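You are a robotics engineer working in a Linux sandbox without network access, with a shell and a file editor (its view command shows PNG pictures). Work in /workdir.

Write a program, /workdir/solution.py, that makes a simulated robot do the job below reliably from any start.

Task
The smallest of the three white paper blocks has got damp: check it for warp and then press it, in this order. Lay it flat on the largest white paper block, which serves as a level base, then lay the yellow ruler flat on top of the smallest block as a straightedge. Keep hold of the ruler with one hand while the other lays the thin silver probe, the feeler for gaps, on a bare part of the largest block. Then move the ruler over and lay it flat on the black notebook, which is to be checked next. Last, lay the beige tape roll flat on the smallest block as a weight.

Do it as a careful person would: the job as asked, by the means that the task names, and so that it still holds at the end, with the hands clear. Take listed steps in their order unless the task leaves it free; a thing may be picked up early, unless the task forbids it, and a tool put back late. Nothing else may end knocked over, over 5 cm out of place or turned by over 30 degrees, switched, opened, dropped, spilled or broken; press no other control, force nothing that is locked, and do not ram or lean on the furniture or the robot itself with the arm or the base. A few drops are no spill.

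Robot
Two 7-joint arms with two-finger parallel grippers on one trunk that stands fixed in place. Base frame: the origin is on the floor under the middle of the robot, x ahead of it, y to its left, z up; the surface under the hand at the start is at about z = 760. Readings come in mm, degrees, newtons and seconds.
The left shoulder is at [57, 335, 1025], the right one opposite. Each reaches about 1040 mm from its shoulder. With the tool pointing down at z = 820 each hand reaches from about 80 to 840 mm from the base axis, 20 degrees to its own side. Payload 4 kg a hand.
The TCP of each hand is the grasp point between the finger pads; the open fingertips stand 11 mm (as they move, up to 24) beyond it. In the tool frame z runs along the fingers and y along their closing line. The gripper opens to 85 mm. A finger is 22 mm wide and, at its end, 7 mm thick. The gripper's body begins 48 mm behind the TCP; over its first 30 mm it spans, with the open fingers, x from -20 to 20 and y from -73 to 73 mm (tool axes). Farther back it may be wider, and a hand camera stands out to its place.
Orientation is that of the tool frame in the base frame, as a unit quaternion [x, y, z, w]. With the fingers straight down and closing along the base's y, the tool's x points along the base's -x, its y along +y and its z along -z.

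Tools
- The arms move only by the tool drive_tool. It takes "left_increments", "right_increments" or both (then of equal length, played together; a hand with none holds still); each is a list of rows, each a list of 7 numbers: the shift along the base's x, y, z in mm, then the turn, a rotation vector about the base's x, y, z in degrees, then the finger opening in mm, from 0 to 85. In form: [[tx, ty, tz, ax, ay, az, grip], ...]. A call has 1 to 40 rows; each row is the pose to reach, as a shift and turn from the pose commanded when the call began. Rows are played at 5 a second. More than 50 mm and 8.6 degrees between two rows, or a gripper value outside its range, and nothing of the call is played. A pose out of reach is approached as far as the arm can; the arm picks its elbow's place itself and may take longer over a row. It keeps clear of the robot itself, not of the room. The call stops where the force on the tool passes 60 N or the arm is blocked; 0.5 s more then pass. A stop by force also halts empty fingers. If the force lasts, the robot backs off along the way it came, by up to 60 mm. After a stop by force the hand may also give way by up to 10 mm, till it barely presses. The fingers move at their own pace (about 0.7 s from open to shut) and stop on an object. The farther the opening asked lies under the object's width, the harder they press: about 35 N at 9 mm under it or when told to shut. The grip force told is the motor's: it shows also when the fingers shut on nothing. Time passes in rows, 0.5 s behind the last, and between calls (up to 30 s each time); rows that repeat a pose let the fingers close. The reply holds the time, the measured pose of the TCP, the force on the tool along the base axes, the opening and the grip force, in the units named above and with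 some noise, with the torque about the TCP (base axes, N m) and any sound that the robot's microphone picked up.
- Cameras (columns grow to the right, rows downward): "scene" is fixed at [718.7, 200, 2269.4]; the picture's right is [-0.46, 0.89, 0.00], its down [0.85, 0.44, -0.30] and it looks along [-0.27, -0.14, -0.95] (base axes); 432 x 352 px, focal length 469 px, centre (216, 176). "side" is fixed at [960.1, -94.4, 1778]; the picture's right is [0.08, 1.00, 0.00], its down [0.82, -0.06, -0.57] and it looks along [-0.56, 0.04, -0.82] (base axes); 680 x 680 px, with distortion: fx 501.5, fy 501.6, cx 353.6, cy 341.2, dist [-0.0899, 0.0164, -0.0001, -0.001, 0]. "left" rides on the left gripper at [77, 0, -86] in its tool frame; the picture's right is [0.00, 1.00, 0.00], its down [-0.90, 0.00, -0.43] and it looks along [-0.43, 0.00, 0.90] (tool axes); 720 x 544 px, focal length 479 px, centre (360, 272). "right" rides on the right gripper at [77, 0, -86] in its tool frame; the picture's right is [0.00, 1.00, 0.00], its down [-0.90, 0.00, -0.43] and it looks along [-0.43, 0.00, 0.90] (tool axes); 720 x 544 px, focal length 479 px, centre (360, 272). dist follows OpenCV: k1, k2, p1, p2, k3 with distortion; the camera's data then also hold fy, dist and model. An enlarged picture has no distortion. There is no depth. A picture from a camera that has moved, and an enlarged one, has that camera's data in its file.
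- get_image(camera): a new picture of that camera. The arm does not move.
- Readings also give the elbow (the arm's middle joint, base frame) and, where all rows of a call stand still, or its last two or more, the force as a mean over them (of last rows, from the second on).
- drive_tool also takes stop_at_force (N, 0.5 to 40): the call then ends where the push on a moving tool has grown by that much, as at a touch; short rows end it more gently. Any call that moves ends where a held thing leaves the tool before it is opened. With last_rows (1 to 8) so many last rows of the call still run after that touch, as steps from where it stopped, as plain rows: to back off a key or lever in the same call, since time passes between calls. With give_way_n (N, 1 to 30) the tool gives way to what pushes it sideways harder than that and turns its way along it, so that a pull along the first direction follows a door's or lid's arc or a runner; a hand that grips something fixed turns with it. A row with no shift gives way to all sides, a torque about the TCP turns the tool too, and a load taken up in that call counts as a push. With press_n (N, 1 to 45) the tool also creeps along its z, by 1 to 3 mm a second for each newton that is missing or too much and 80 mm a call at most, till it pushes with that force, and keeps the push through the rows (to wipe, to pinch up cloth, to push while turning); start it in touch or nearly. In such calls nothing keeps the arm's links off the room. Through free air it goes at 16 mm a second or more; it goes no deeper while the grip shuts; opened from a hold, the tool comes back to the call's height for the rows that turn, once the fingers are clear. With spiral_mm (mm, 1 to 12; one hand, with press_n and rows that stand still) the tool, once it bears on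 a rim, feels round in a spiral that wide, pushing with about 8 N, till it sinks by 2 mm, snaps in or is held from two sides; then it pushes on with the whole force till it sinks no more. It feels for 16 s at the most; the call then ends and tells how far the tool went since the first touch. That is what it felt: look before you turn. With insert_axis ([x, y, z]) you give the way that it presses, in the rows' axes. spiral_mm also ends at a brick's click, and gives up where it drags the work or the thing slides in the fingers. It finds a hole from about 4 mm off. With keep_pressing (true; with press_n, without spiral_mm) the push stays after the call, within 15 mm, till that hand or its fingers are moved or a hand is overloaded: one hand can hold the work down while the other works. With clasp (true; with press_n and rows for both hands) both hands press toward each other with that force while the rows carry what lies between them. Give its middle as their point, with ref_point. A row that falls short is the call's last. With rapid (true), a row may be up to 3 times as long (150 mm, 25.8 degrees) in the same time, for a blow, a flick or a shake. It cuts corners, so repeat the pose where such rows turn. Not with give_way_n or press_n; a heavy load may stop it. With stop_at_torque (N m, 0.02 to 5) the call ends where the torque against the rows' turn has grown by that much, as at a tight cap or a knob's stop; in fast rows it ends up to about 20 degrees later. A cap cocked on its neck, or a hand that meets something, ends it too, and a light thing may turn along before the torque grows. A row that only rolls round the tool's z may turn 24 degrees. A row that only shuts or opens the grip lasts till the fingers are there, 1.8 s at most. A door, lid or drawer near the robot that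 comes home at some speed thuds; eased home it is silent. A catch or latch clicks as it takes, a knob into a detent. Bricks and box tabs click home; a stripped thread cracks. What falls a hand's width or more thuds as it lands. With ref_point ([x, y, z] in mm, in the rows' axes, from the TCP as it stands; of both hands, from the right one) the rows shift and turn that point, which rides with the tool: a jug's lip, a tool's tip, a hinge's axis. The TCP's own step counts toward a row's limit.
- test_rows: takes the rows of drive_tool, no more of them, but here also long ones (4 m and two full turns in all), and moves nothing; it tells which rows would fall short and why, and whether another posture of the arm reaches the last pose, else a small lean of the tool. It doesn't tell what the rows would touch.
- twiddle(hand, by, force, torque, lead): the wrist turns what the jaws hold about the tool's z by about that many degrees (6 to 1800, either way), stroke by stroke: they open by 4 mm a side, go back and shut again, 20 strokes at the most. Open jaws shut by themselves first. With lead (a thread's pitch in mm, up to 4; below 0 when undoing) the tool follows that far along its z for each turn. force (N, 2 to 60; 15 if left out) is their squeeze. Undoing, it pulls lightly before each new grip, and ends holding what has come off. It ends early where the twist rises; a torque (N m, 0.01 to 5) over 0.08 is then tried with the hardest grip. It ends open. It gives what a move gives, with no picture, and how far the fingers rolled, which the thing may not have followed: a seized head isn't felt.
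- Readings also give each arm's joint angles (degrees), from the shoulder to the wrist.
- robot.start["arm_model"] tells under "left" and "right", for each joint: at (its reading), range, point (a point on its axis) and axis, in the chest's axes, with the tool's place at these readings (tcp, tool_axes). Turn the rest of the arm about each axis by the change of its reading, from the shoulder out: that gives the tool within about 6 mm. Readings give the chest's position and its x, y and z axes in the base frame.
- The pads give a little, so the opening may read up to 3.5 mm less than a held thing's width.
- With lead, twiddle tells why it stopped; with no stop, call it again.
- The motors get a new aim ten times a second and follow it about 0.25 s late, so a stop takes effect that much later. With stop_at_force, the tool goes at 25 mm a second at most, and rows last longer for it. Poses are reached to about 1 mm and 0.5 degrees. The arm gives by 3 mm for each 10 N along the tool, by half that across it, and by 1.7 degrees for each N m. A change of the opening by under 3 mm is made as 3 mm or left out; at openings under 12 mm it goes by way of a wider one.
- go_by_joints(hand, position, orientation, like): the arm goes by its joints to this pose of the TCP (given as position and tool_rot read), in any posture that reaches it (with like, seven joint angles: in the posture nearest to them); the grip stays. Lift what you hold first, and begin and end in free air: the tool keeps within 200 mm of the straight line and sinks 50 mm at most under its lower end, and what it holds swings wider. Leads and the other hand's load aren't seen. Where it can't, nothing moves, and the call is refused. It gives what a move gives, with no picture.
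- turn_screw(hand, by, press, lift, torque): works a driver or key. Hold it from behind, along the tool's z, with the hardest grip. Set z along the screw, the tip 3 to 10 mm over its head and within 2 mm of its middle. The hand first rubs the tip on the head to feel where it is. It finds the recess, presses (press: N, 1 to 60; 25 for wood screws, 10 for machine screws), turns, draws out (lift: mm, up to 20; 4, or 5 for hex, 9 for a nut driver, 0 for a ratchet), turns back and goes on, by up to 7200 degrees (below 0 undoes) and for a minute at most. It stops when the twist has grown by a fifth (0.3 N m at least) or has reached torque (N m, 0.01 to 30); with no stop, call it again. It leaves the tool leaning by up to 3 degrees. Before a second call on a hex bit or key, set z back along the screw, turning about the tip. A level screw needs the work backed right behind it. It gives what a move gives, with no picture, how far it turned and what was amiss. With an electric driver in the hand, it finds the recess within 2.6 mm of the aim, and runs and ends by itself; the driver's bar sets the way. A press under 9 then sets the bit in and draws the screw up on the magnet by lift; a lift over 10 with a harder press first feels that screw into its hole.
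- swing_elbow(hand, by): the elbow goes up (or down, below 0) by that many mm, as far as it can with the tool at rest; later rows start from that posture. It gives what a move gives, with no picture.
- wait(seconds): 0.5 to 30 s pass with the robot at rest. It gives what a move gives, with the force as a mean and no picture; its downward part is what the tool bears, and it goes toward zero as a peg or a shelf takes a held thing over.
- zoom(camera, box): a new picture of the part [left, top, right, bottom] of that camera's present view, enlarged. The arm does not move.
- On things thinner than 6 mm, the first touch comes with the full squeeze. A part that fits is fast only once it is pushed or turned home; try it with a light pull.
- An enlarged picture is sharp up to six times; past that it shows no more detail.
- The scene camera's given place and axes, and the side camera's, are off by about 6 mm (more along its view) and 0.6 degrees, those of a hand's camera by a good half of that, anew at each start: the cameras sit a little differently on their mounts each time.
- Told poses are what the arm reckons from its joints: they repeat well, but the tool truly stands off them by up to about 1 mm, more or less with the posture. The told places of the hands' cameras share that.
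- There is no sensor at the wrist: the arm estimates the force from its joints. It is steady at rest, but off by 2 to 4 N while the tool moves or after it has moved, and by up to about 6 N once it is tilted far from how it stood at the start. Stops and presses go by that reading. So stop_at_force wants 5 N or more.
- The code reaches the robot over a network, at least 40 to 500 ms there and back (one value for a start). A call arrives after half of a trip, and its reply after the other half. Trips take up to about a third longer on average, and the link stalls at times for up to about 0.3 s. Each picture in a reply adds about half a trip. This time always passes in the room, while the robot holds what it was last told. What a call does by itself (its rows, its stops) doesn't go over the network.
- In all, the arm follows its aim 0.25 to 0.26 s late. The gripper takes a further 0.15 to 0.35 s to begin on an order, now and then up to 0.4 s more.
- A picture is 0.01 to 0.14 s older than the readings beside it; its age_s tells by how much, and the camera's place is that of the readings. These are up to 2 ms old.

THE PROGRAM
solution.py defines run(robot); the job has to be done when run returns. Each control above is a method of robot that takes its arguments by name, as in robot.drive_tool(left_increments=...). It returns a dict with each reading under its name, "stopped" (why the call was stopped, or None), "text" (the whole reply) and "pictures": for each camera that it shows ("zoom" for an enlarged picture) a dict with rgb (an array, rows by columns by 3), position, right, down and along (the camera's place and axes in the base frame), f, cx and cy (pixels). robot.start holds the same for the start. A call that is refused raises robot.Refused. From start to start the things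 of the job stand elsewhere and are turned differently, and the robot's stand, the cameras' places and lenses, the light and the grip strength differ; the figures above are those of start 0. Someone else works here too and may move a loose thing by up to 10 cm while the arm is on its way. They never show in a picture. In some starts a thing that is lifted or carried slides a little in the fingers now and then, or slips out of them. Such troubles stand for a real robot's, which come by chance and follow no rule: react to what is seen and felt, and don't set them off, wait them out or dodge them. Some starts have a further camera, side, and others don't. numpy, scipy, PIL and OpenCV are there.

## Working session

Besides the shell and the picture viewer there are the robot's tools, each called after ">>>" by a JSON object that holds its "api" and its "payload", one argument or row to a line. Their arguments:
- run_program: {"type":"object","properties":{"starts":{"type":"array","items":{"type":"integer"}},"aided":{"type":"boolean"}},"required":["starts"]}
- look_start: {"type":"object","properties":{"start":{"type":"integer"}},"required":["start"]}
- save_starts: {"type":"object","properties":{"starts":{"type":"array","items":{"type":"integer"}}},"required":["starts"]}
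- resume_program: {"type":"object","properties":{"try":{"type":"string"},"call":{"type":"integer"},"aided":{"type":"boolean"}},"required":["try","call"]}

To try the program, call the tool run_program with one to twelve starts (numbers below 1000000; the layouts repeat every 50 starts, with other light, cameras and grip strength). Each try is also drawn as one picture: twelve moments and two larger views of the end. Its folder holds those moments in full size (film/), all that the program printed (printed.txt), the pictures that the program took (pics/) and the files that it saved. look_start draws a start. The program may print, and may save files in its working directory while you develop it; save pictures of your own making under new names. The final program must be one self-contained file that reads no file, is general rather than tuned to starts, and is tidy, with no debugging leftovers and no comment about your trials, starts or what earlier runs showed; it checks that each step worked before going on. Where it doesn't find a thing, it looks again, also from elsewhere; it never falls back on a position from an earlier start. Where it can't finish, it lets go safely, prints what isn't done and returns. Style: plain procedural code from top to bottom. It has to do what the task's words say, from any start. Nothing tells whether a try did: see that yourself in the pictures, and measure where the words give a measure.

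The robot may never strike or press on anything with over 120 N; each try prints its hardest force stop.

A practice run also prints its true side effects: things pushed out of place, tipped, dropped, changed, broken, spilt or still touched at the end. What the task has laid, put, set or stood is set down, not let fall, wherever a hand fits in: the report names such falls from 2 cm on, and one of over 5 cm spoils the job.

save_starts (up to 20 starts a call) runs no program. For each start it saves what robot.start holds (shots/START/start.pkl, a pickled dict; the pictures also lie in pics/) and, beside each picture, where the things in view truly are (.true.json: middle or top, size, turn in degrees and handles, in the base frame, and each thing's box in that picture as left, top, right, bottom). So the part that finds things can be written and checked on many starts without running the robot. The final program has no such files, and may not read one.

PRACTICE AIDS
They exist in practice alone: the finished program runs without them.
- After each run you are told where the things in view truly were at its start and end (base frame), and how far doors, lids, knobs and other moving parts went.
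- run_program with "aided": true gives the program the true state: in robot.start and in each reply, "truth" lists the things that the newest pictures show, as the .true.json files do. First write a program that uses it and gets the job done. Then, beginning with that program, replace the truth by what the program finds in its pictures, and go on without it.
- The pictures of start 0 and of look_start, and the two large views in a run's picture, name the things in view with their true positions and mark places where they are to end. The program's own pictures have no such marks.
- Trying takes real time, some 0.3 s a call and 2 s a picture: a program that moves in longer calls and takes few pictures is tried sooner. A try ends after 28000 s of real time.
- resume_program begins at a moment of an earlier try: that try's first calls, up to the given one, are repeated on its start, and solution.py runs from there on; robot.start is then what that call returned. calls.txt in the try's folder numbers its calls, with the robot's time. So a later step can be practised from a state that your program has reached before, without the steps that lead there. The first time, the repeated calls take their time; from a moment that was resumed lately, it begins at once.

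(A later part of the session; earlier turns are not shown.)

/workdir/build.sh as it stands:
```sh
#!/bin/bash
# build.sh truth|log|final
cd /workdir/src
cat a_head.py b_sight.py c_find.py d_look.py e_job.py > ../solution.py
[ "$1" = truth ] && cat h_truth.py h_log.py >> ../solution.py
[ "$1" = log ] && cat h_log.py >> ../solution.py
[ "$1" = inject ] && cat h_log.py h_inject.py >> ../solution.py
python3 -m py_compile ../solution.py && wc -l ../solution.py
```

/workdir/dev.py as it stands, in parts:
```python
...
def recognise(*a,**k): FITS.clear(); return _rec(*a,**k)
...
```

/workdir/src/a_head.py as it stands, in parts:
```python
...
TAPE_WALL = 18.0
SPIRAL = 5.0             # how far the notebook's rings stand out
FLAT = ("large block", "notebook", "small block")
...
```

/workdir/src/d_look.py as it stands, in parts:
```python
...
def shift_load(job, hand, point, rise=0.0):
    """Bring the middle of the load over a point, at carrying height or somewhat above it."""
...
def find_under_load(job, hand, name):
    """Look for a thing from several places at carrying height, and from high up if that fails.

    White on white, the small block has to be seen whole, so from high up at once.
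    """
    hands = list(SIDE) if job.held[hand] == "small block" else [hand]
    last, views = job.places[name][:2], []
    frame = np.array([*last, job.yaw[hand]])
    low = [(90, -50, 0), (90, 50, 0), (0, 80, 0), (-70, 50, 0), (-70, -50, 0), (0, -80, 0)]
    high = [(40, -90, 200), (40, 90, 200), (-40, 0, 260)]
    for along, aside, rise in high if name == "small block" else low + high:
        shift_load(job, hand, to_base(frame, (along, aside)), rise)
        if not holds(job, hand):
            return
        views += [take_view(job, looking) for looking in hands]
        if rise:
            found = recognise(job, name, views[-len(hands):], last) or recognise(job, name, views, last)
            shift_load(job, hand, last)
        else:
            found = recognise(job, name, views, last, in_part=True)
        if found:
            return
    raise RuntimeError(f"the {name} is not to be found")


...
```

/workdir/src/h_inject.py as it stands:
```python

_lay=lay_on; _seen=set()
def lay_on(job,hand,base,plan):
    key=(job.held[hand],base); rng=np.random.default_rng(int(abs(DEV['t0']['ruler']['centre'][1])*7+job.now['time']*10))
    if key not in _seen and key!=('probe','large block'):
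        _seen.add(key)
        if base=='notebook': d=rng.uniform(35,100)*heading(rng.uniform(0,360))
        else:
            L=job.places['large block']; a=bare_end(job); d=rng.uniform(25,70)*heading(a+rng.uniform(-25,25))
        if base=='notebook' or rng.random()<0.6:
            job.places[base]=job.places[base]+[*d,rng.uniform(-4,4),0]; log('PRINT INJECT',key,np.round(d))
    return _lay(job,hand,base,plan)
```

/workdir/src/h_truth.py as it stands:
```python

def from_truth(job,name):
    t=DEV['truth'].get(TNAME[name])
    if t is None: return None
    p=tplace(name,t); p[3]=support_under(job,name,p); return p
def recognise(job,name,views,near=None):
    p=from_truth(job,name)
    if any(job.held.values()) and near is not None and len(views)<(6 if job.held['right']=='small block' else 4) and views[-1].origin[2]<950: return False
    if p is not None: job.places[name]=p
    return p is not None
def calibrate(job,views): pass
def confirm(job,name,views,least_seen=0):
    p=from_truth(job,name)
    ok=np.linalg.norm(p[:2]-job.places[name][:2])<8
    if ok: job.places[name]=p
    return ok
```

```bash
cd /workdir; export OMP_NUM_THREADS=1; python3 - <<'E'
def sub(f,a,b):
    s=open(f).read(); assert s.count(a)==1,(f,a,s.count(a)); open(f,'w').write(s.replace(a,b))
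D='src/d_look.py'
sub(D,'''        if rise:
            found = recognise(job, name, views[-len(hands):], last) or recognise(job, name, views, last)
            shift_load(job, hand, last)
        else:
            found = recognise(job, name, views, last, in_part=True)
        if found:
            return
    raise RuntimeError(f"the {name} is not to be found")
''','''        found = ((rise and recognise(job, name, views[-len(hands):], last))
                 or recognise(job, name, views, last, in_part=not rise))
        if found:
            break
    if rise:
        shift_load(job, hand, last)
    if not found:
        raise RuntimeError(f"the {name} is not to be found")
''')
E
timeout 500 python3 t_survey.py '015_*' | cut -c1-150; ./build.sh inject
```

```text
015_start59 large block False s1.00 a0.74 c0.00 w0.0  | rival s0.71 a0.65 c0.00 | s0.71 a0.65 c0.00 2.2s
015_start65 large block True  s1.00 a0.97 c0.00 w0.0 [0.6, -1.2, -0.3] | rival s0.74 a0.73 c0.00 | s1.00 a0.58 c0.00 2.2s
015_start66 large block True  s1.00 a0.99 c0.00 w0.0 [-0.2, -0.6, -0.0] | rival s1.00 a0.63 c0.00 | s1.00 a0.54 c0.00 2.2s
015_start67 large block True  s1.00 a0.98 c0.00 w0.0 [-0.9, -0.3, -0.0] | rival s0.79 a0.77 c0.00 | s0.79 a0.77 c0.00 2.3s
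015_start68 large block True  s1.00 a1.00 c0.00 w0.0 [-0.6, -0.3, 0.3] | rival s0.91 a0.79 c0.00 | s0.91 a0.79 c0.00 2.2s
015_start69 large block True  s1.00 a1.00 c0.00 w0.0 [0.9, 0.8, 0.4] | rival s0.69 a0.76 c0.00 | s0.69 a0.76 c0.00 2.3s
015_start70 large block True  s1.00 a1.00 c0.00 w0.0 [0.1, -1.2, -0.1] | rival s0.91 a0.75 c0.00 | s1.00 a0.61 c0.00 2.2s
015_start71 large block True  s1.00 a1.00 c0.00 w0.0 [-1.0, -0.9, 0.1] | rival s0.82 a0.72 c0.00 | s0.82 a0.72 c0.00 2.3s
015_start59 small block True  s1.00 a0.94 c0.00 w0.0 [0.2, -1.3, -0.3] | rival s0.62 a0.85 c0.00 | s0.62 a0.85 c0.00 1.2s
015_start65 small block True  s1.00 a0.99 c0.00 w0.0 [-0.2, -1.2, -0.0] | rival s1.00 a0.71 c0.00 | s0.85 a0.48 c0.00 1.1s
015_start66 small block True  s1.00 a0.99 c0.00 w0.0 [-0.3, 0.2, 0.0] | rival s0.65 a0.85 c0.00 | s0.65 a0.85 c0.00 1.2s
015_start67 small block True  s1.00 a1.00 c0.00 w0.0 [-1.4, 0.4, -0.0] | rival s0.78 a0.72 c0.00 | s0.65 a0.81 c0.00 1.2s
015_start68 small block True  s0.98 a1.00 c0.00 w0.0 [0.7, -0.0, -0.1] | rival s0.89 a0.68 c0.00 | s0.86 a0.59 c0.00 1.1s
015_start69 small block True  s1.00 a1.00 c0.00 w0.0 [1.3, 0.8, -0.1] | rival s1.00 a0.67 c0.00 | s1.00 a0.55 c0.00 1.2s
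015_start70 small block True  s1.00 a1.00 c0.00 w0.0 [-0.5, -0.5, -0.2] | rival s0.81 a0.74 c0.00 | s0.90 a0.58 c0.00 1.2s
015_start71 small block True  s1.00 a1.00 c0.00 w0.0 [0.6, -1.1, 0.1] | rival s0.71 a0.79 c0.00 | s0.57 a0.92 c0.00 1.2s
015_start59 notebook    True  s1.00 a0.98 c0.00 w0.0 [3.4, 3.0, -0.2] | rival s0.80 a0.65 c0.00 | s0.72 a0.39 c0.00 1.8s
015_start65 notebook    True  s0.89 a0.95 c0.00 w0.0 [-2.0, -2.0, 0.1] | rival s0.82 a0.62 c0.00 | s0.78 a0.62 c0.00 1.7s
015_start66 notebook    True  s1.00 a0.99 c0.00 w0.0 [-1.5, -2.7, 0.0] | rival s1.00 a0.53 c0.00 | s0.61 a0.44 c0.00 1.8s
015_start67 notebook    True  s1.00 a1.00 c0.00 w0.0 [2.9, -1.2, 0.0] | rival s1.00 a0.54 c0.00 | s0.63 a0.43 c0.00 1.9s
015_start68 notebook    True  s0.99 a0.97 c0.00 w0.0 [-4.0, -0.3, 0.2] | rival s0.74 a0.67 c0.00 | s0.66 a0.42 c0.00 1.8s
015_start69 notebook    True  s1.00 a0.98 c0.00 w0.0 [-0.4, 3.3, 0.3] | rival s1.00 a0.51 c0.00 | s0.70 a0.45 c0.00 1.9s
015_start70 notebook    True  s1.00 a0.98 c0.00 w0.0 [1.6, -4.1, -0.0] | rival s1.00 a0.59 c0.00 | s0.89 a0.40 c0.00 2.0s
015_start71 notebook    True  s1.00 a0.99 c0.00 w0.0 [-3.6, 1.3, 0.5] | rival s1.00 a0.51 c0.00 | s0.75 a0.36 c0.00 2.0s
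015_start59 ruler       True  s1.00 a0.92 c0.00 w0.0 [-0.7, 3.1, -0.3] | rival s1.00 a0.83 c0.00 | s1.00 a0.83 c0.00 2.1s
015_start65 ruler       True  s1.00 a0.99 c0.00 w0.0 [0.3, -0.6, 0.2] | rival s1.00 a0.88 c0.00 | s1.00 a0.88 c0.00 2.2s
015_start66 ruler       True  s1.00 a1.00 c0.00 w0.0 [-0.3, -0.6, 0.1] | rival s1.00 a0.87 c0.00 | s1.00 a0.87 c0.00 2.2s
015_start67 ruler       True  s1.00 a1.00 c0.00 w0.0 [0.1, -0.9, -0.1] | rival s1.00 a0.90 c0.00 | s1.00 a0.82 c0.00 2.2s
015_start68 ruler       True  s1.00 a1.00 c0.00 w0.0 [-0.7, 1.0, -0.4] | rival s1.00 a0.86 c0.00 | s1.00 a0.86 c0.00 2.2s
015_start69 ruler       True  s1.00 a0.99 c0.00 w0.0 [0.0, -0.0, 0.5] | rival s1.00 a0.85 c0.00 | s1.00 a0.85 c0.00 2.2s
015_start70 ruler       True  s1.00 a0.97 c0.00 w0.0 [0.1, -1.3, 0.3] | rival s1.00 a0.86 c0.00 | s1.00 a0.76 c0.00 2.3s
015_start71 ruler       True  s1.00 a1.00 c0.00 w0.0 [-0.2, 0.4, 0.1] | rival s1.00 a0.91 c0.00 | s1.00 a0.89 c0.00 2.3s
015_start59 probe       True  s1.00 a0.97 c0.00 w0.0 [0.5, -1.2, -0.1] | rival s1.00 a0.76 c0.00 | s1.00 a0.62 c0.00 4.7s
015_start65 probe       True  s1.00 a0.99 c0.00 w0.0 [0.1, -1.9, -0.0] | rival s0.79 a0.84 c0.00 | s1.00 a0.74 c0.00 4.7s
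015_start66 probe       True  s1.00 a0.98 c0.00 w0.0 [1.0, -0.5, 0.7] | rival s1.00 a0.72 c0.00 | s1.00 a0.66 c0.00 4.6s
015_start67 probe       True  s1.00 a0.99 c0.00 w0.0 [-0.9, -0.8, -0.3] | rival s1.00 a0.77 c0.00 | s1.00 a0.68 c0.00 4.6s
015_start68 probe       True  s1.00 a0.99 c0.00 w0.0 [1.0, -0.8, -0.2] | rival s1.00 a0.78 c0.00 | s1.00 a0.67 c0.00 4.7s
015_start69 probe       True  s1.00 a0.97 c0.00 w0.0 [2.0, 0.4, 0.6] | rival s1.00 a0.82 c0.00 | s1.00 a0.77 c0.00 4.6s
015_start70 probe       True  s1.00 a0.99 c0.00 w0.0 [-1.1, -1.4, -0.5] | rival s1.00 a0.78 c0.00 | s1.00 a0.72 c0.00 4.8s
015_start71 probe       True  s1.00 a0.98 c0.00 w0.0 [0.5, -1.8, 0.1] | rival s1.00 a0.80 c0.00 | s1.00 a0.70 c0.00 4.9s
015_start59 tape        True  s1.00 a0.89 c0.00 w0.0 [-0.5, -1.0, 0.0] | rival s1.00 a0.23 c0.00 | s0.08 a0.88 c0.00 0.9s
015_start65 tape        True  s1.00 a0.93 c0.00 w0.0 [-0.6, -1.6, 0.0] | rival s1.00 a0.23 c0.00 | s0.49 a0.21 c0.00 1.1s
015_start66 tape        True  s1.00 a0.88 c0.00 w0.0 [0.4, 0.3, 0.0] | rival s1.00 a0.25 c0.00 | s0.27 a0.37 c0.00 1.0s
015_start67 tape        True  s1.00 a0.98 c0.00 w0.0 [-1.2, 0.4, 0.0] | rival s1.00 a0.21 c0.00 | s0.66 a0.17 c0.00 1.0s
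015_start68 tape        True  s1.00 a0.91 c0.00 w0.0 [1.0, -0.5, 0.0] | rival s1.00 a0.22 c0.00 | s1.00 a0.22 c0.00 1.0s
015_start69 tape        True  s1.00 a0.76 c0.00 w0.0 [1.2, 0.4, 0.0] | rival s0.48 a0.39 c0.00 | s0.74 a0.12 c0.00 1.1s
015_start70 tape        True  s1.00 a0.98 c0.00 w0.0 [-1.2, -0.9, 0.0] | rival s1.00 a0.20 c0.00 | s0.24 a0.49 c0.00 1.0s
015_start71 tape        True  s1.00 a0.85 c0.00 w0.0 [0.8, -1.1, 0.0] | rival s0.71 a0.18 c0.00 | s0.78 a0.16 c0.00 1.0s
1395 ../solution.py
```

```bash
cd /workdir; sed -i 's/^SPIRAL = 5.0 /SPIRAL = 6.0 /' src/a_head.py; ./build.sh inject
```

```text
1395 ../solution.py
```

>>> {"api": "run_program", "payload": {
  "starts": [59,66,68,69,70,72,73,74],
  "aided": true
}}

```text
start 59: the program ran to its end; ended at 317 s after 192 calls; force stops 0; side effects: none; picture: runs/016_start59/film.png
truly, at the start (base frame, mm): postcard block middle [426.0, -179.0, 765.0], turned 99.0 degrees; large paper block middle [461.0, 29.0, 765.0], turned -3.0 degrees; ruler middle [495.0, 280.0, 761.0], turned 174.0 degrees; stirring probe middle [510.0, -358.0, 764.0], turned 4.0 degrees; notebook middle [419.0, 459.0, 766.0], turned -9.0 degrees; masking tape middle [516.0, -516.0, 772.0], turned -33.0 degrees; cerulean blue tube middle [684.0, -275.0, 768.0], turned -87.0 degrees; fine marker middle [684.0, -347.0, 765.0], turned -96.0 degrees; burnt sienna tube middle [678.0, -238.0, 768.0], turned -94.0 degrees; cerulean blue tube cap middle [721.0, -273.0, 770.0], turned -87.0 degrees; burnt sienna tube cap middle [715.0, -240.0, 770.0], turned -94.0 degrees; marker cap middle [734.0, -351.0, 765.0], turned -96.0 degrees; pencil middle [710.0, -420.0, 764.0], turned 6.0 degrees; palette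 tin middle [680.0, -120.0, 767.0], turned -90.0 degrees; palette tin lid middle [753.0, -120.0, 766.0], turned to 182.0 degrees (shut 0.0, open 182.0); blank half pan middle [820.0, -248.0, 766.0], turned -60.0 degrees
truly, at the end (base frame, mm): postcard block middle [507.0, 29.0, 775.0], turned 88.0 degrees; large paper block middle [461.0, 29.0, 765.0], turned -3.0 degrees; ruler middle [423.0, 460.0, 774.0], turned -99.0 degrees; stirring probe middle [363.0, 34.0, 773.0], turned -92.0 degrees; notebook middle [419.0, 459.0, 766.0], turned -9.0 degrees; masking tape middle [508.0, 29.0, 792.0], turned -36.0 degrees; watercolor block middle [695.0, 450.0, 765.0], turned -87.0 degrees; sponge middle [665.0, 605.0, 776.0]; fine marker middle [684.0, -347.0, 765.0], turned -96.0 degrees; pencil middle [710.0, -420.0, 764.0], turned 6.0 degrees; cerulean blue tube middle [684.0, -275.0, 768.0], turned -87.0 degrees; marker cap middle [734.0, -351.0, 765.0], turned -96.0 degrees; burnt sienna tube middle [678.0, -238.0, 768.0], turned -94.0 degrees; cerulean blue tube cap middle [721.0, -273.0, 770.0], turned -87.0 degrees; arylide yellow deep half pan middle [717.0, 267.0, 765.0], turned 4.0 degrees; burnt sienna tube cap middle [715.0, -240.0, 770.0], turned -94.0 degrees
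truly, parts that move: palette tin lid turns from 0 (shut) to 182 (open) degrees: 182 at the start, 182 to 182 on the way, 182 at the end; scale tare button slides from 0 (shut) to 2 (open) mm: -0 at the start, -0 to -0 on the way, -0 at the end
A hand met something beside the small block.
Done.

start 66: the program ran to its end; ended at 409 s after 255 calls; force stops 0; side effects: drawer ruler was dropped, not set down; ruler was let fall 6 cm into its place; picture: runs/016_start66/film.png
truly, at the start (base frame, mm): postcard block middle [470.0, -150.0, 765.0], turned -90.0 degrees; large paper block middle [480.0, 100.0, 765.0], turned -90.0 degrees; ruler middle [560.0, 400.0, 761.0], turned -90.0 degrees; stirring probe middle [583.0, -188.0, 764.0], turned 124.0 degrees; notebook middle [423.0, 410.0, 766.0], turned -170.0 degrees; masking tape middle [409.0, -331.0, 772.0], turned 57.0 degrees; burnt sienna tube middle [678.0, -188.0, 768.0], turned -94.0 degrees; palette tin middle [680.0, -70.0, 767.0], turned -90.0 degrees; cerulean blue tube middle [684.0, -225.0, 768.0], turned -87.0 degrees; burnt sienna tube cap middle [715.0, -190.0, 770.0], turned -94.0 degrees; quinacridone gold tube middle [684.0, 106.0, 766.0], turned 3.0 degrees; quinacridone gold half pan middle [698.0, 260.0, 765.0], turned 12.0 degrees; cerulean blue tube cap middle [721.0, -223.0, 770.0], turned -87.0 degrees; alizarin crimson half pan middle [708.0, 209.0, 765.0], turned -91.0 degrees; ultramarine blue half pan middle [707.0, 182.0, 765.0], turned -84.0 degrees; french ultramarine half pan middle [703.0, 158.0, 765.0], turned -84.0 degrees
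truly, at the end (base frame, mm): postcard block middle [484.0, 82.0, 775.0], turned -89.0 degrees; large paper block middle [480.0, 100.0, 765.0], turned -90.0 degrees; ruler middle [484.0, 77.0, 781.0], turned 180.0 degrees; stirring probe middle [479.0, -8.0, 778.0], turned 163.0 degrees; notebook middle [423.0, 410.0, 766.0], turned -170.0 degrees; masking tape middle [409.0, -331.0, 772.0], turned 57.0 degrees; watercolor block middle [695.0, 500.0, 765.0], turned -87.0 degrees; pencil middle [710.0, -370.0, 764.0], turned 6.0 degrees; fine marker middle [684.0, -297.0, 765.0], turned -96.0 degrees; sponge middle [665.0, 655.0, 776.0]; arylide yellow deep half pan middle [717.0, 317.0, 765.0], turned 4.0 degrees; quinacridone gold half pan middle [698.0, 260.0, 765.0], turned 12.0 degrees; quinacridone burnt orange half pan middle [714.0, 275.0, 765.0], turned -55.0 degrees; cerulean blue tube middle [684.0, -225.0, 768.0], turned -87.0 degrees; marker cap middle [734.0, -301.0, 765.0], turned -96.0 degrees; quinacridone red half pan middle [716.0, 250.0, 765.0], turned -98.0 degrees
truly, parts that move: palette tin lid turns from 0 (shut) to 182 (open) degrees: 182 at the start, 182 to 182 on the way, 182 at the end
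The ruler is not in the left hand.
The ruler is not in the left hand.
The ruler is not in the left hand.
The ruler is not in the left hand.
The ruler is not in the left hand.
The ruler is not in the left hand.
The ruler is not in the left hand.
The fingers met something beside the ruler.
The fingers met something beside the ruler.
Stopped: the large block is not to be found. Not done: hold the ruler on it and lay the probe; lay the ruler on the notebook; lay the tape on the small block.

start 68: the program ran to its end; ended at 403 s after 255 calls; force stops 0; side effects: none; picture: runs/016_start68/film.png
truly, at the start (base frame, mm): postcard block middle [355.0, -304.0, 765.0], turned 93.0 degrees; large paper block middle [403.0, 50.0, 765.0], turned 81.0 degrees; ruler middle [528.0, 550.0, 761.0], turned -92.0 degrees; stirring probe middle [487.0, -276.0, 764.0], turned 117.0 degrees; notebook middle [397.0, 521.0, 766.0], turned 178.0 degrees; masking tape middle [397.0, -509.0, 772.0], turned 128.0 degrees; quinacridone gold half pan middle [648.0, 210.0, 765.0], turned 12.0 degrees; naphthol red half pan middle [658.0, 180.0, 765.0], turned -92.0 degrees; alizarin crimson half pan middle [658.0, 159.0, 765.0], turned -91.0 degrees; quinacridone burnt orange half pan middle [664.0, 225.0, 765.0], turned -55.0 degrees; quinacridone red half pan middle [666.0, 200.0, 765.0], turned -98.0 degrees; ultramarine blue half pan middle [657.0, 132.0, 765.0], turned -84.0 degrees; arylide yellow deep half pan middle [667.0, 267.0, 765.0], turned 4.0 degrees; french ultramarine half pan middle [653.0, 108.0, 765.0], turned -84.0 degrees; quinacridone gold tube middle [634.0, 56.0, 766.0], turned 3.0 degrees; sap green half pan middle [655.0, 88.0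, 765.0], turned -92.0 degrees
truly, at the end (base frame, mm): postcard block middle [405.0, 99.0, 775.0], turned 81.0 degrees; large paper block middle [403.0, 50.0, 765.0], turned 81.0 degrees; ruler middle [394.0, 528.0, 774.0], turned -91.0 degrees; stirring probe middle [387.0, -48.0, 773.0], turned 171.0 degrees; notebook middle [397.0, 521.0, 766.0], turned 178.0 degrees; masking tape middle [406.0, 97.0, 792.0], turned 125.0 degrees; watercolor block middle [645.0, 450.0, 765.0], turned -87.0 degrees; fine marker middle [634.0, -347.0, 765.0], turned -96.0 degrees; pencil middle [660.0, -420.0, 764.0], turned 6.0 degrees; sponge middle [621.0, 606.0, 776.0]; cerulean blue tube middle [634.0, -275.0, 768.0], turned -87.0 degrees; marker cap middle [684.0, -351.0, 765.0], turned -96.0 degrees; burnt sienna tube middle [628.0, -238.0, 768.0], turned -94.0 degrees; cerulean blue tube cap middle [671.0, -273.0, 770.0], turned -87.0 degrees; arylide yellow deep half pan middle [667.0, 267.0, 765.0], turned 4.0 degrees; round brush middle [743.0, 451.0, 764.0], turned 91.0 degrees
truly, parts that move: palette tin lid turns from 0 (shut) to 182 (open) degrees: 182 at the start, 182 to 182 on the way, 182 at the end; scale tare button slides from 0 (shut) to 2 (open) mm: -0 at the start, -0 to -0 on the way, -0 at the end
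The ruler is not in the left hand.
The ruler is not in the left hand.
The ruler is not in the left hand.
The ruler is not in the left hand.
The fingers met something beside the ruler.
The fingers met something beside the ruler.
The fingers met something beside the ruler.
The fingers met something beside the ruler.
The fingers met something beside the ruler.
The ruler is not in the left hand.
The ruler is not in the left hand.
Done.

start 69: the program ran to its end; ended at 178 s after 105 calls; force stops 0; side effects: none; picture: runs/016_start69/film.png
truly, at the start (base frame, mm): postcard block middle [420.0, -234.0, 765.0], turned -14.0 degrees; large paper block middle [471.0, -28.0, 765.0], turned -178.0 degrees; ruler middle [478.0, 155.0, 761.0], turned 3.0 degrees; stirring probe middle [575.0, -278.0, 764.0], turned 110.0 degrees; notebook middle [472.0, 455.0, 766.0], turned 88.0 degrees; masking tape middle [442.0, -584.0, 772.0], turned -30.0 degrees; quinacridone gold tube middle [684.0, 6.0, 766.0], turned 3.0 degrees; french ultramarine half pan middle [703.0, 58.0, 765.0], turned -84.0 degrees; sap green half pan middle [705.0, 38.0, 765.0], turned -92.0 degrees; ultramarine blue half pan middle [707.0, 82.0, 765.0], turned -84.0 degrees; burnt sienna tube middle [678.0, -288.0, 768.0], turned -94.0 degrees; leaf green half pan middle [705.0, 15.0, 765.0], turned -88.0 degrees; alizarin crimson half pan middle [708.0, 109.0, 765.0], turned -91.0 degrees; naphthol red half pan middle [708.0, 130.0, 765.0], turned -92.0 degrees; quinacridone gold half pan middle [698.0, 160.0, 765.0], turned 12.0 degrees; cerulean blue tube middle [684.0, -325.0, 768.0], turned -87.0 degrees
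truly, at the end (base frame, mm): postcard block middle [511.0, -24.0, 775.0], turned 2.0 degrees; large paper block middle [471.0, -28.0, 765.0], turned -178.0 degrees; ruler middle [446.0, 458.0, 774.0], turned -2.0 degrees; stirring probe middle [372.0, -28.0, 773.0], turned 92.0 degrees; notebook middle [472.0, 455.0, 766.0], turned 88.0 degrees; masking tape middle [513.0, -25.0, 792.0], turned -31.0 degrees; sponge middle [665.0, 555.0, 776.0]; fine marker middle [684.0, -397.0, 765.0], turned -96.0 degrees; watercolor block middle [695.0, 400.0, 765.0], turned -87.0 degrees; pencil middle [710.0, -470.0, 764.0], turned 6.0 degrees; cerulean blue tube middle [684.0, -325.0, 768.0], turned -87.0 degrees; burnt sienna tube middle [678.0, -288.0, 768.0], turned -94.0 degrees; marker cap middle [734.0, -402.0, 765.0], turned -96.0 degrees; cerulean blue tube cap middle [721.0, -323.0, 770.0], turned -87.0 degrees; burnt sienna tube cap middle [715.0, -290.0, 770.0], turned -94.0 degrees; round brush middle [793.0, 401.0, 764.0], turned 91.0 degrees
truly, parts that move: palette tin lid turns from 0 (shut) to 182 (open) degrees: 182 at the start, 182 to 182 on the way, 182 at the end
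Done.

start 70: the program ran to its end; ended at 285 s after 168 calls; force stops 0; side effects: none; picture: runs/016_start70/film.png
truly, at the start (base frame, mm): postcard block middle [364.0, -185.0, 765.0], turned -73.0 degrees; large paper block middle [430.0, 50.0, 765.0], turned -90.0 degrees; ruler middle [510.0, 350.0, 761.0], turned -90.0 degrees; stirring probe middle [344.0, -384.0, 764.0], turned 93.0 degrees; notebook middle [384.0, 281.0, 766.0], turned -87.0 degrees; masking tape middle [456.0, -439.0, 772.0], turned -128.0 degrees; burnt sienna tube middle [628.0, -238.0, 768.0], turned -94.0 degrees; cerulean blue tube middle [634.0, -275.0, 768.0], turned -87.0 degrees; fine marker middle [634.0, -347.0, 765.0], turned -96.0 degrees; burnt sienna tube cap middle [665.0, -240.0, 770.0], turned -94.0 degrees; cerulean blue tube cap middle [671.0, -273.0, 770.0], turned -87.0 degrees; palette tin middle [630.0, -120.0, 767.0], turned -90.0 degrees; marker cap middle [684.0, -351.0, 765.0], turned -96.0 degrees; pencil middle [660.0, -420.0, 764.0], turned 6.0 degrees; palette tin lid middle [703.0, -120.0, 766.0], turned to 182.0 degrees (shut 0.0, open 182.0); blank half pan middle [770.0, -248.0, 766.0], turned -60.0 degrees
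truly, at the end (base frame, mm): postcard block middle [428.0, 90.0, 775.0], turned -89.0 degrees; large paper block middle [430.0, 50.0, 765.0], turned -90.0 degrees; ruler middle [388.0, 278.0, 774.0], turned -177.0 degrees; stirring probe middle [427.0, -50.0, 773.0], turned -180.0 degrees; notebook middle [384.0, 281.0, 766.0], turned -87.0 degrees; masking tape middle [427.0, 50.0, 792.0], turned -128.0 degrees; watercolor block middle [645.0, 450.0, 765.0], turned -87.0 degrees; sponge middle [615.0, 605.0, 776.0]; fine marker middle [634.0, -347.0, 765.0], turned -96.0 degrees; pencil middle [660.0, -420.0, 764.0], turned 6.0 degrees; cerulean blue tube middle [634.0, -275.0, 768.0], turned -87.0 degrees; marker cap middle [684.0, -351.0, 765.0], turned -96.0 degrees; burnt sienna tube middle [628.0, -238.0, 768.0], turned -94.0 degrees; cerulean blue tube cap middle [671.0, -273.0, 770.0], turned -87.0 degrees; arylide yellow deep half pan middle [667.0, 267.0, 765.0], turned 4.0 degrees; round brush middle [743.0, 451.0, 764.0], turned 91.0 degrees
truly, parts that move: palette tin lid turns from 0 (shut) to 182 (open) degrees: 182 at the start, 182 to 182 on the way, 182 at the end; scale tare button slides from 0 (shut) to 2 (open) mm: -0 at the start, -0 to -0 on the way, -0 at the end
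The probe is not in the right hand.
The ruler is not in the left hand.
The probe is not in the right hand.
Done.

start 72: the program ran to its end; ended at 196 s after 117 calls; force stops 0; side effects: none; picture: runs/016_start72/film.png
truly, at the start (base frame, mm): postcard block middle [482.0, -247.0, 765.0], turned 95.0 degrees; large paper block middle [530.0, 50.0, 765.0], turned -90.0 degrees; ruler middle [610.0, 350.0, 761.0], turned -90.0 degrees; stirring probe middle [659.0, -134.0, 764.0], turned 77.0 degrees; notebook middle [541.0, 613.0, 766.0], turned -88.0 degrees; masking tape middle [484.0, -458.0, 772.0], turned -138.0 degrees; quinacridone gold half pan middle [748.0, 210.0, 765.0], turned 12.0 degrees; arylide yellow deep half pan middle [767.0, 266.0, 765.0], turned 4.0 degrees; quinacridone burnt orange half pan middle [764.0, 225.0, 765.0], turned -56.0 degrees; quinacridone red half pan middle [767.0, 199.0, 765.0], turned -98.0 degrees; naphthol red half pan middle [758.0, 180.0, 765.0], turned -92.0 degrees; alizarin crimson half pan middle [758.0, 159.0, 765.0], turned -91.0 degrees; watercolor block middle [745.0, 450.0, 765.0], turned -87.0 degrees; ultramarine blue half pan middle [757.0, 132.0, 765.0], turned -84.0 degrees; arylide yellow deep tube middle [824.0, 263.0, 768.0], turned -105.0 degrees; quinacridone burnt orange tube middle [817.0, 222.0, 768.0], turned -97.0 degrees
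truly, at the end (base frame, mm): postcard block middle [528.0, 90.0, 775.0], turned 90.0 degrees; large paper block middle [530.0, 50.0, 765.0], turned -90.0 degrees; ruler middle [518.0, 609.0, 774.0], turned -157.0 degrees; stirring probe middle [527.0, -48.0, 773.0], turned 180.0 degrees; notebook middle [541.0, 613.0, 766.0], turned -88.0 degrees; masking tape middle [529.0, 90.0, 792.0], turned -139.0 degrees; sponge middle [715.0, 605.0, 776.0]; watercolor block middle [745.0, 450.0, 765.0], turned -87.0 degrees; fine marker middle [734.0, -347.0, 765.0], turned -96.0 degrees; pencil middle [760.0, -420.0, 764.0], turned 6.0 degrees; cerulean blue tube middle [734.0, -275.0, 768.0], turned -87.0 degrees; burnt sienna tube middle [728.0, -238.0, 768.0], turned -94.0 degrees; marker cap middle [784.0, -352.0, 765.0], turned -96.0 degrees; cerulean blue tube cap middle [771.0, -273.0, 770.0], turned -87.0 degrees; arylide yellow deep half pan middle [767.0, 266.0, 765.0], turned 4.0 degrees; burnt sienna tube cap middle [765.0, -240.0, 770.0], turned -94.0 degrees
truly, parts that move: palette tin lid turns from 0 (shut) to 182 (open) degrees: 182 at the start, 182 to 182 on the way, 182 at the end
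Done.

start 73: the program ran to its end; ended at 195 s after 120 calls; force stops 0; side effects: none; picture: runs/016_start73/film.png
truly, at the start (base frame, mm): postcard block middle [504.0, -194.0, 765.0], turned 66.0 degrees; large paper block middle [530.0, 50.0, 765.0], turned -90.0 degrees; ruler middle [610.0, 350.0, 761.0], turned -90.0 degrees; stirring probe middle [626.0, -178.0, 764.0], turned -67.0 degrees; notebook middle [483.0, 327.0, 766.0], turned 1.0 degrees; masking tape middle [495.0, -415.0, 772.0], turned -68.0 degrees; burnt sienna tube middle [728.0, -238.0, 768.0], turned -94.0 degrees; palette tin middle [730.0, -120.0, 767.0], turned -90.0 degrees; cerulean blue tube middle [734.0, -275.0, 768.0], turned -87.0 degrees; quinacridone gold half pan middle [748.0, 210.0, 765.0], turned 12.0 degrees; naphthol red half pan middle [758.0, 180.0, 765.0], turned -92.0 degrees; alizarin crimson half pan middle [758.0, 159.0, 765.0], turned -91.0 degrees; burnt sienna tube cap middle [765.0, -240.0, 770.0], turned -94.0 degrees; quinacridone burnt orange half pan middle [764.0, 225.0, 765.0], turned -56.0 degrees; ultramarine blue half pan middle [757.0, 132.0, 765.0], turned -84.0 degrees; quinacridone red half pan middle [767.0, 199.0, 765.0], turned -98.0 degrees
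truly, at the end (base frame, mm): postcard block middle [528.0, 93.0, 775.0], turned 90.0 degrees; large paper block middle [530.0, 50.0, 765.0], turned -90.0 degrees; ruler middle [487.0, 341.0, 774.0], turned -89.0 degrees; stirring probe middle [530.0, -48.0, 773.0], turned 0.0 degrees; notebook middle [483.0, 327.0, 766.0], turned 1.0 degrees; masking tape middle [528.0, 92.0, 792.0], turned -68.0 degrees; sponge middle [715.0, 605.0, 776.0]; watercolor block middle [745.0, 450.0, 765.0], turned -87.0 degrees; fine marker middle [734.0, -347.0, 765.0], turned -96.0 degrees; pencil middle [760.0, -420.0, 764.0], turned 6.0 degrees; cerulean blue tube middle [734.0, -275.0, 768.0], turned -87.0 degrees; burnt sienna tube middle [728.0, -238.0, 768.0], turned -94.0 degrees; marker cap middle [784.0, -352.0, 765.0], turned -96.0 degrees; cerulean blue tube cap middle [771.0, -273.0, 770.0], turned -87.0 degrees; arylide yellow deep half pan middle [767.0, 266.0, 765.0], turned 4.0 degrees; burnt sienna tube cap middle [765.0, -240.0, 770.0], turned -94.0 degrees
truly, parts that move: palette tin lid turns from 0 (shut) to 182 (open) degrees: 182 at the start, 182 to 182 on the way, 182 at the end
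Done.

start 74: the program ran to its end; ended at 236 s after 147 calls; force stops 0; side effects: none; picture: runs/016_start74/film.png
truly, at the start (base frame, mm): postcard block middle [472.0, -131.0, 765.0], turned -51.0 degrees; large paper block middle [461.0, 84.0, 765.0], turned 172.0 degrees; ruler middle [560.0, 350.0, 761.0], turned -90.0 degrees; stirring probe middle [539.0, -449.0, 764.0], turned -117.0 degrees; notebook middle [453.0, 399.0, 766.0], turned -176.0 degrees; masking tape middle [411.0, -399.0, 772.0], turned -58.0 degrees; quinacridone gold half pan middle [698.0, 210.0, 765.0], turned 12.0 degrees; naphthol red half pan middle [708.0, 180.0, 765.0], turned -92.0 degrees; alizarin crimson half pan middle [708.0, 159.0, 765.0], turned -91.0 degrees; burnt sienna tube middle [678.0, -238.0, 768.0], turned -94.0 degrees; ultramarine blue half pan middle [707.0, 132.0, 765.0], turned -84.0 degrees; quinacridone burnt orange half pan middle [714.0, 225.0, 765.0], turned -55.0 degrees; quinacridone red half pan middle [716.0, 200.0, 765.0], turned -98.0 degrees; cerulean blue tube middle [684.0, -275.0, 768.0], turned -87.0 degrees; french ultramarine half pan middle [703.0, 108.0, 765.0], turned -84.0 degrees; quinacridone gold tube middle [684.0, 56.0, 766.0], turned 3.0 degrees
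truly, at the end (base frame, mm): postcard block middle [510.0, 73.0, 775.0], turned -98.0 degrees; large paper block middle [461.0, 84.0, 765.0], turned 172.0 degrees; ruler middle [440.0, 324.0, 774.0], turned -86.0 degrees; stirring probe middle [363.0, 98.0, 773.0], turned -98.0 degrees; notebook middle [442.0, 323.0, 766.0], turned -176.0 degrees; masking tape middle [509.0, 73.0, 792.0], turned -55.0 degrees; watercolor block middle [695.0, 450.0, 765.0], turned -87.0 degrees; sponge middle [665.0, 605.0, 776.0]; fine marker middle [684.0, -347.0, 765.0], turned -96.0 degrees; pencil middle [710.0, -420.0, 764.0], turned 6.0 degrees; cerulean blue tube middle [684.0, -275.0, 768.0], turned -87.0 degrees; marker cap middle [734.0, -351.0, 765.0], turned -96.0 degrees; burnt sienna tube middle [678.0, -238.0, 768.0], turned -94.0 degrees; cerulean blue tube cap middle [721.0, -273.0, 770.0], turned -87.0 degrees; arylide yellow deep half pan middle [717.0, 267.0, 765.0], turned 4.0 degrees; burnt sienna tube cap middle [715.0, -240.0, 770.0], turned -94.0 degrees
truly, parts that move: palette tin lid turns from 0 (shut) to 182 (open) degrees: 182 at the start, 182 to 182 on the way, 182 at the end
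The ruler is not in the left hand.
The ruler is not in the left hand.
Done.
```

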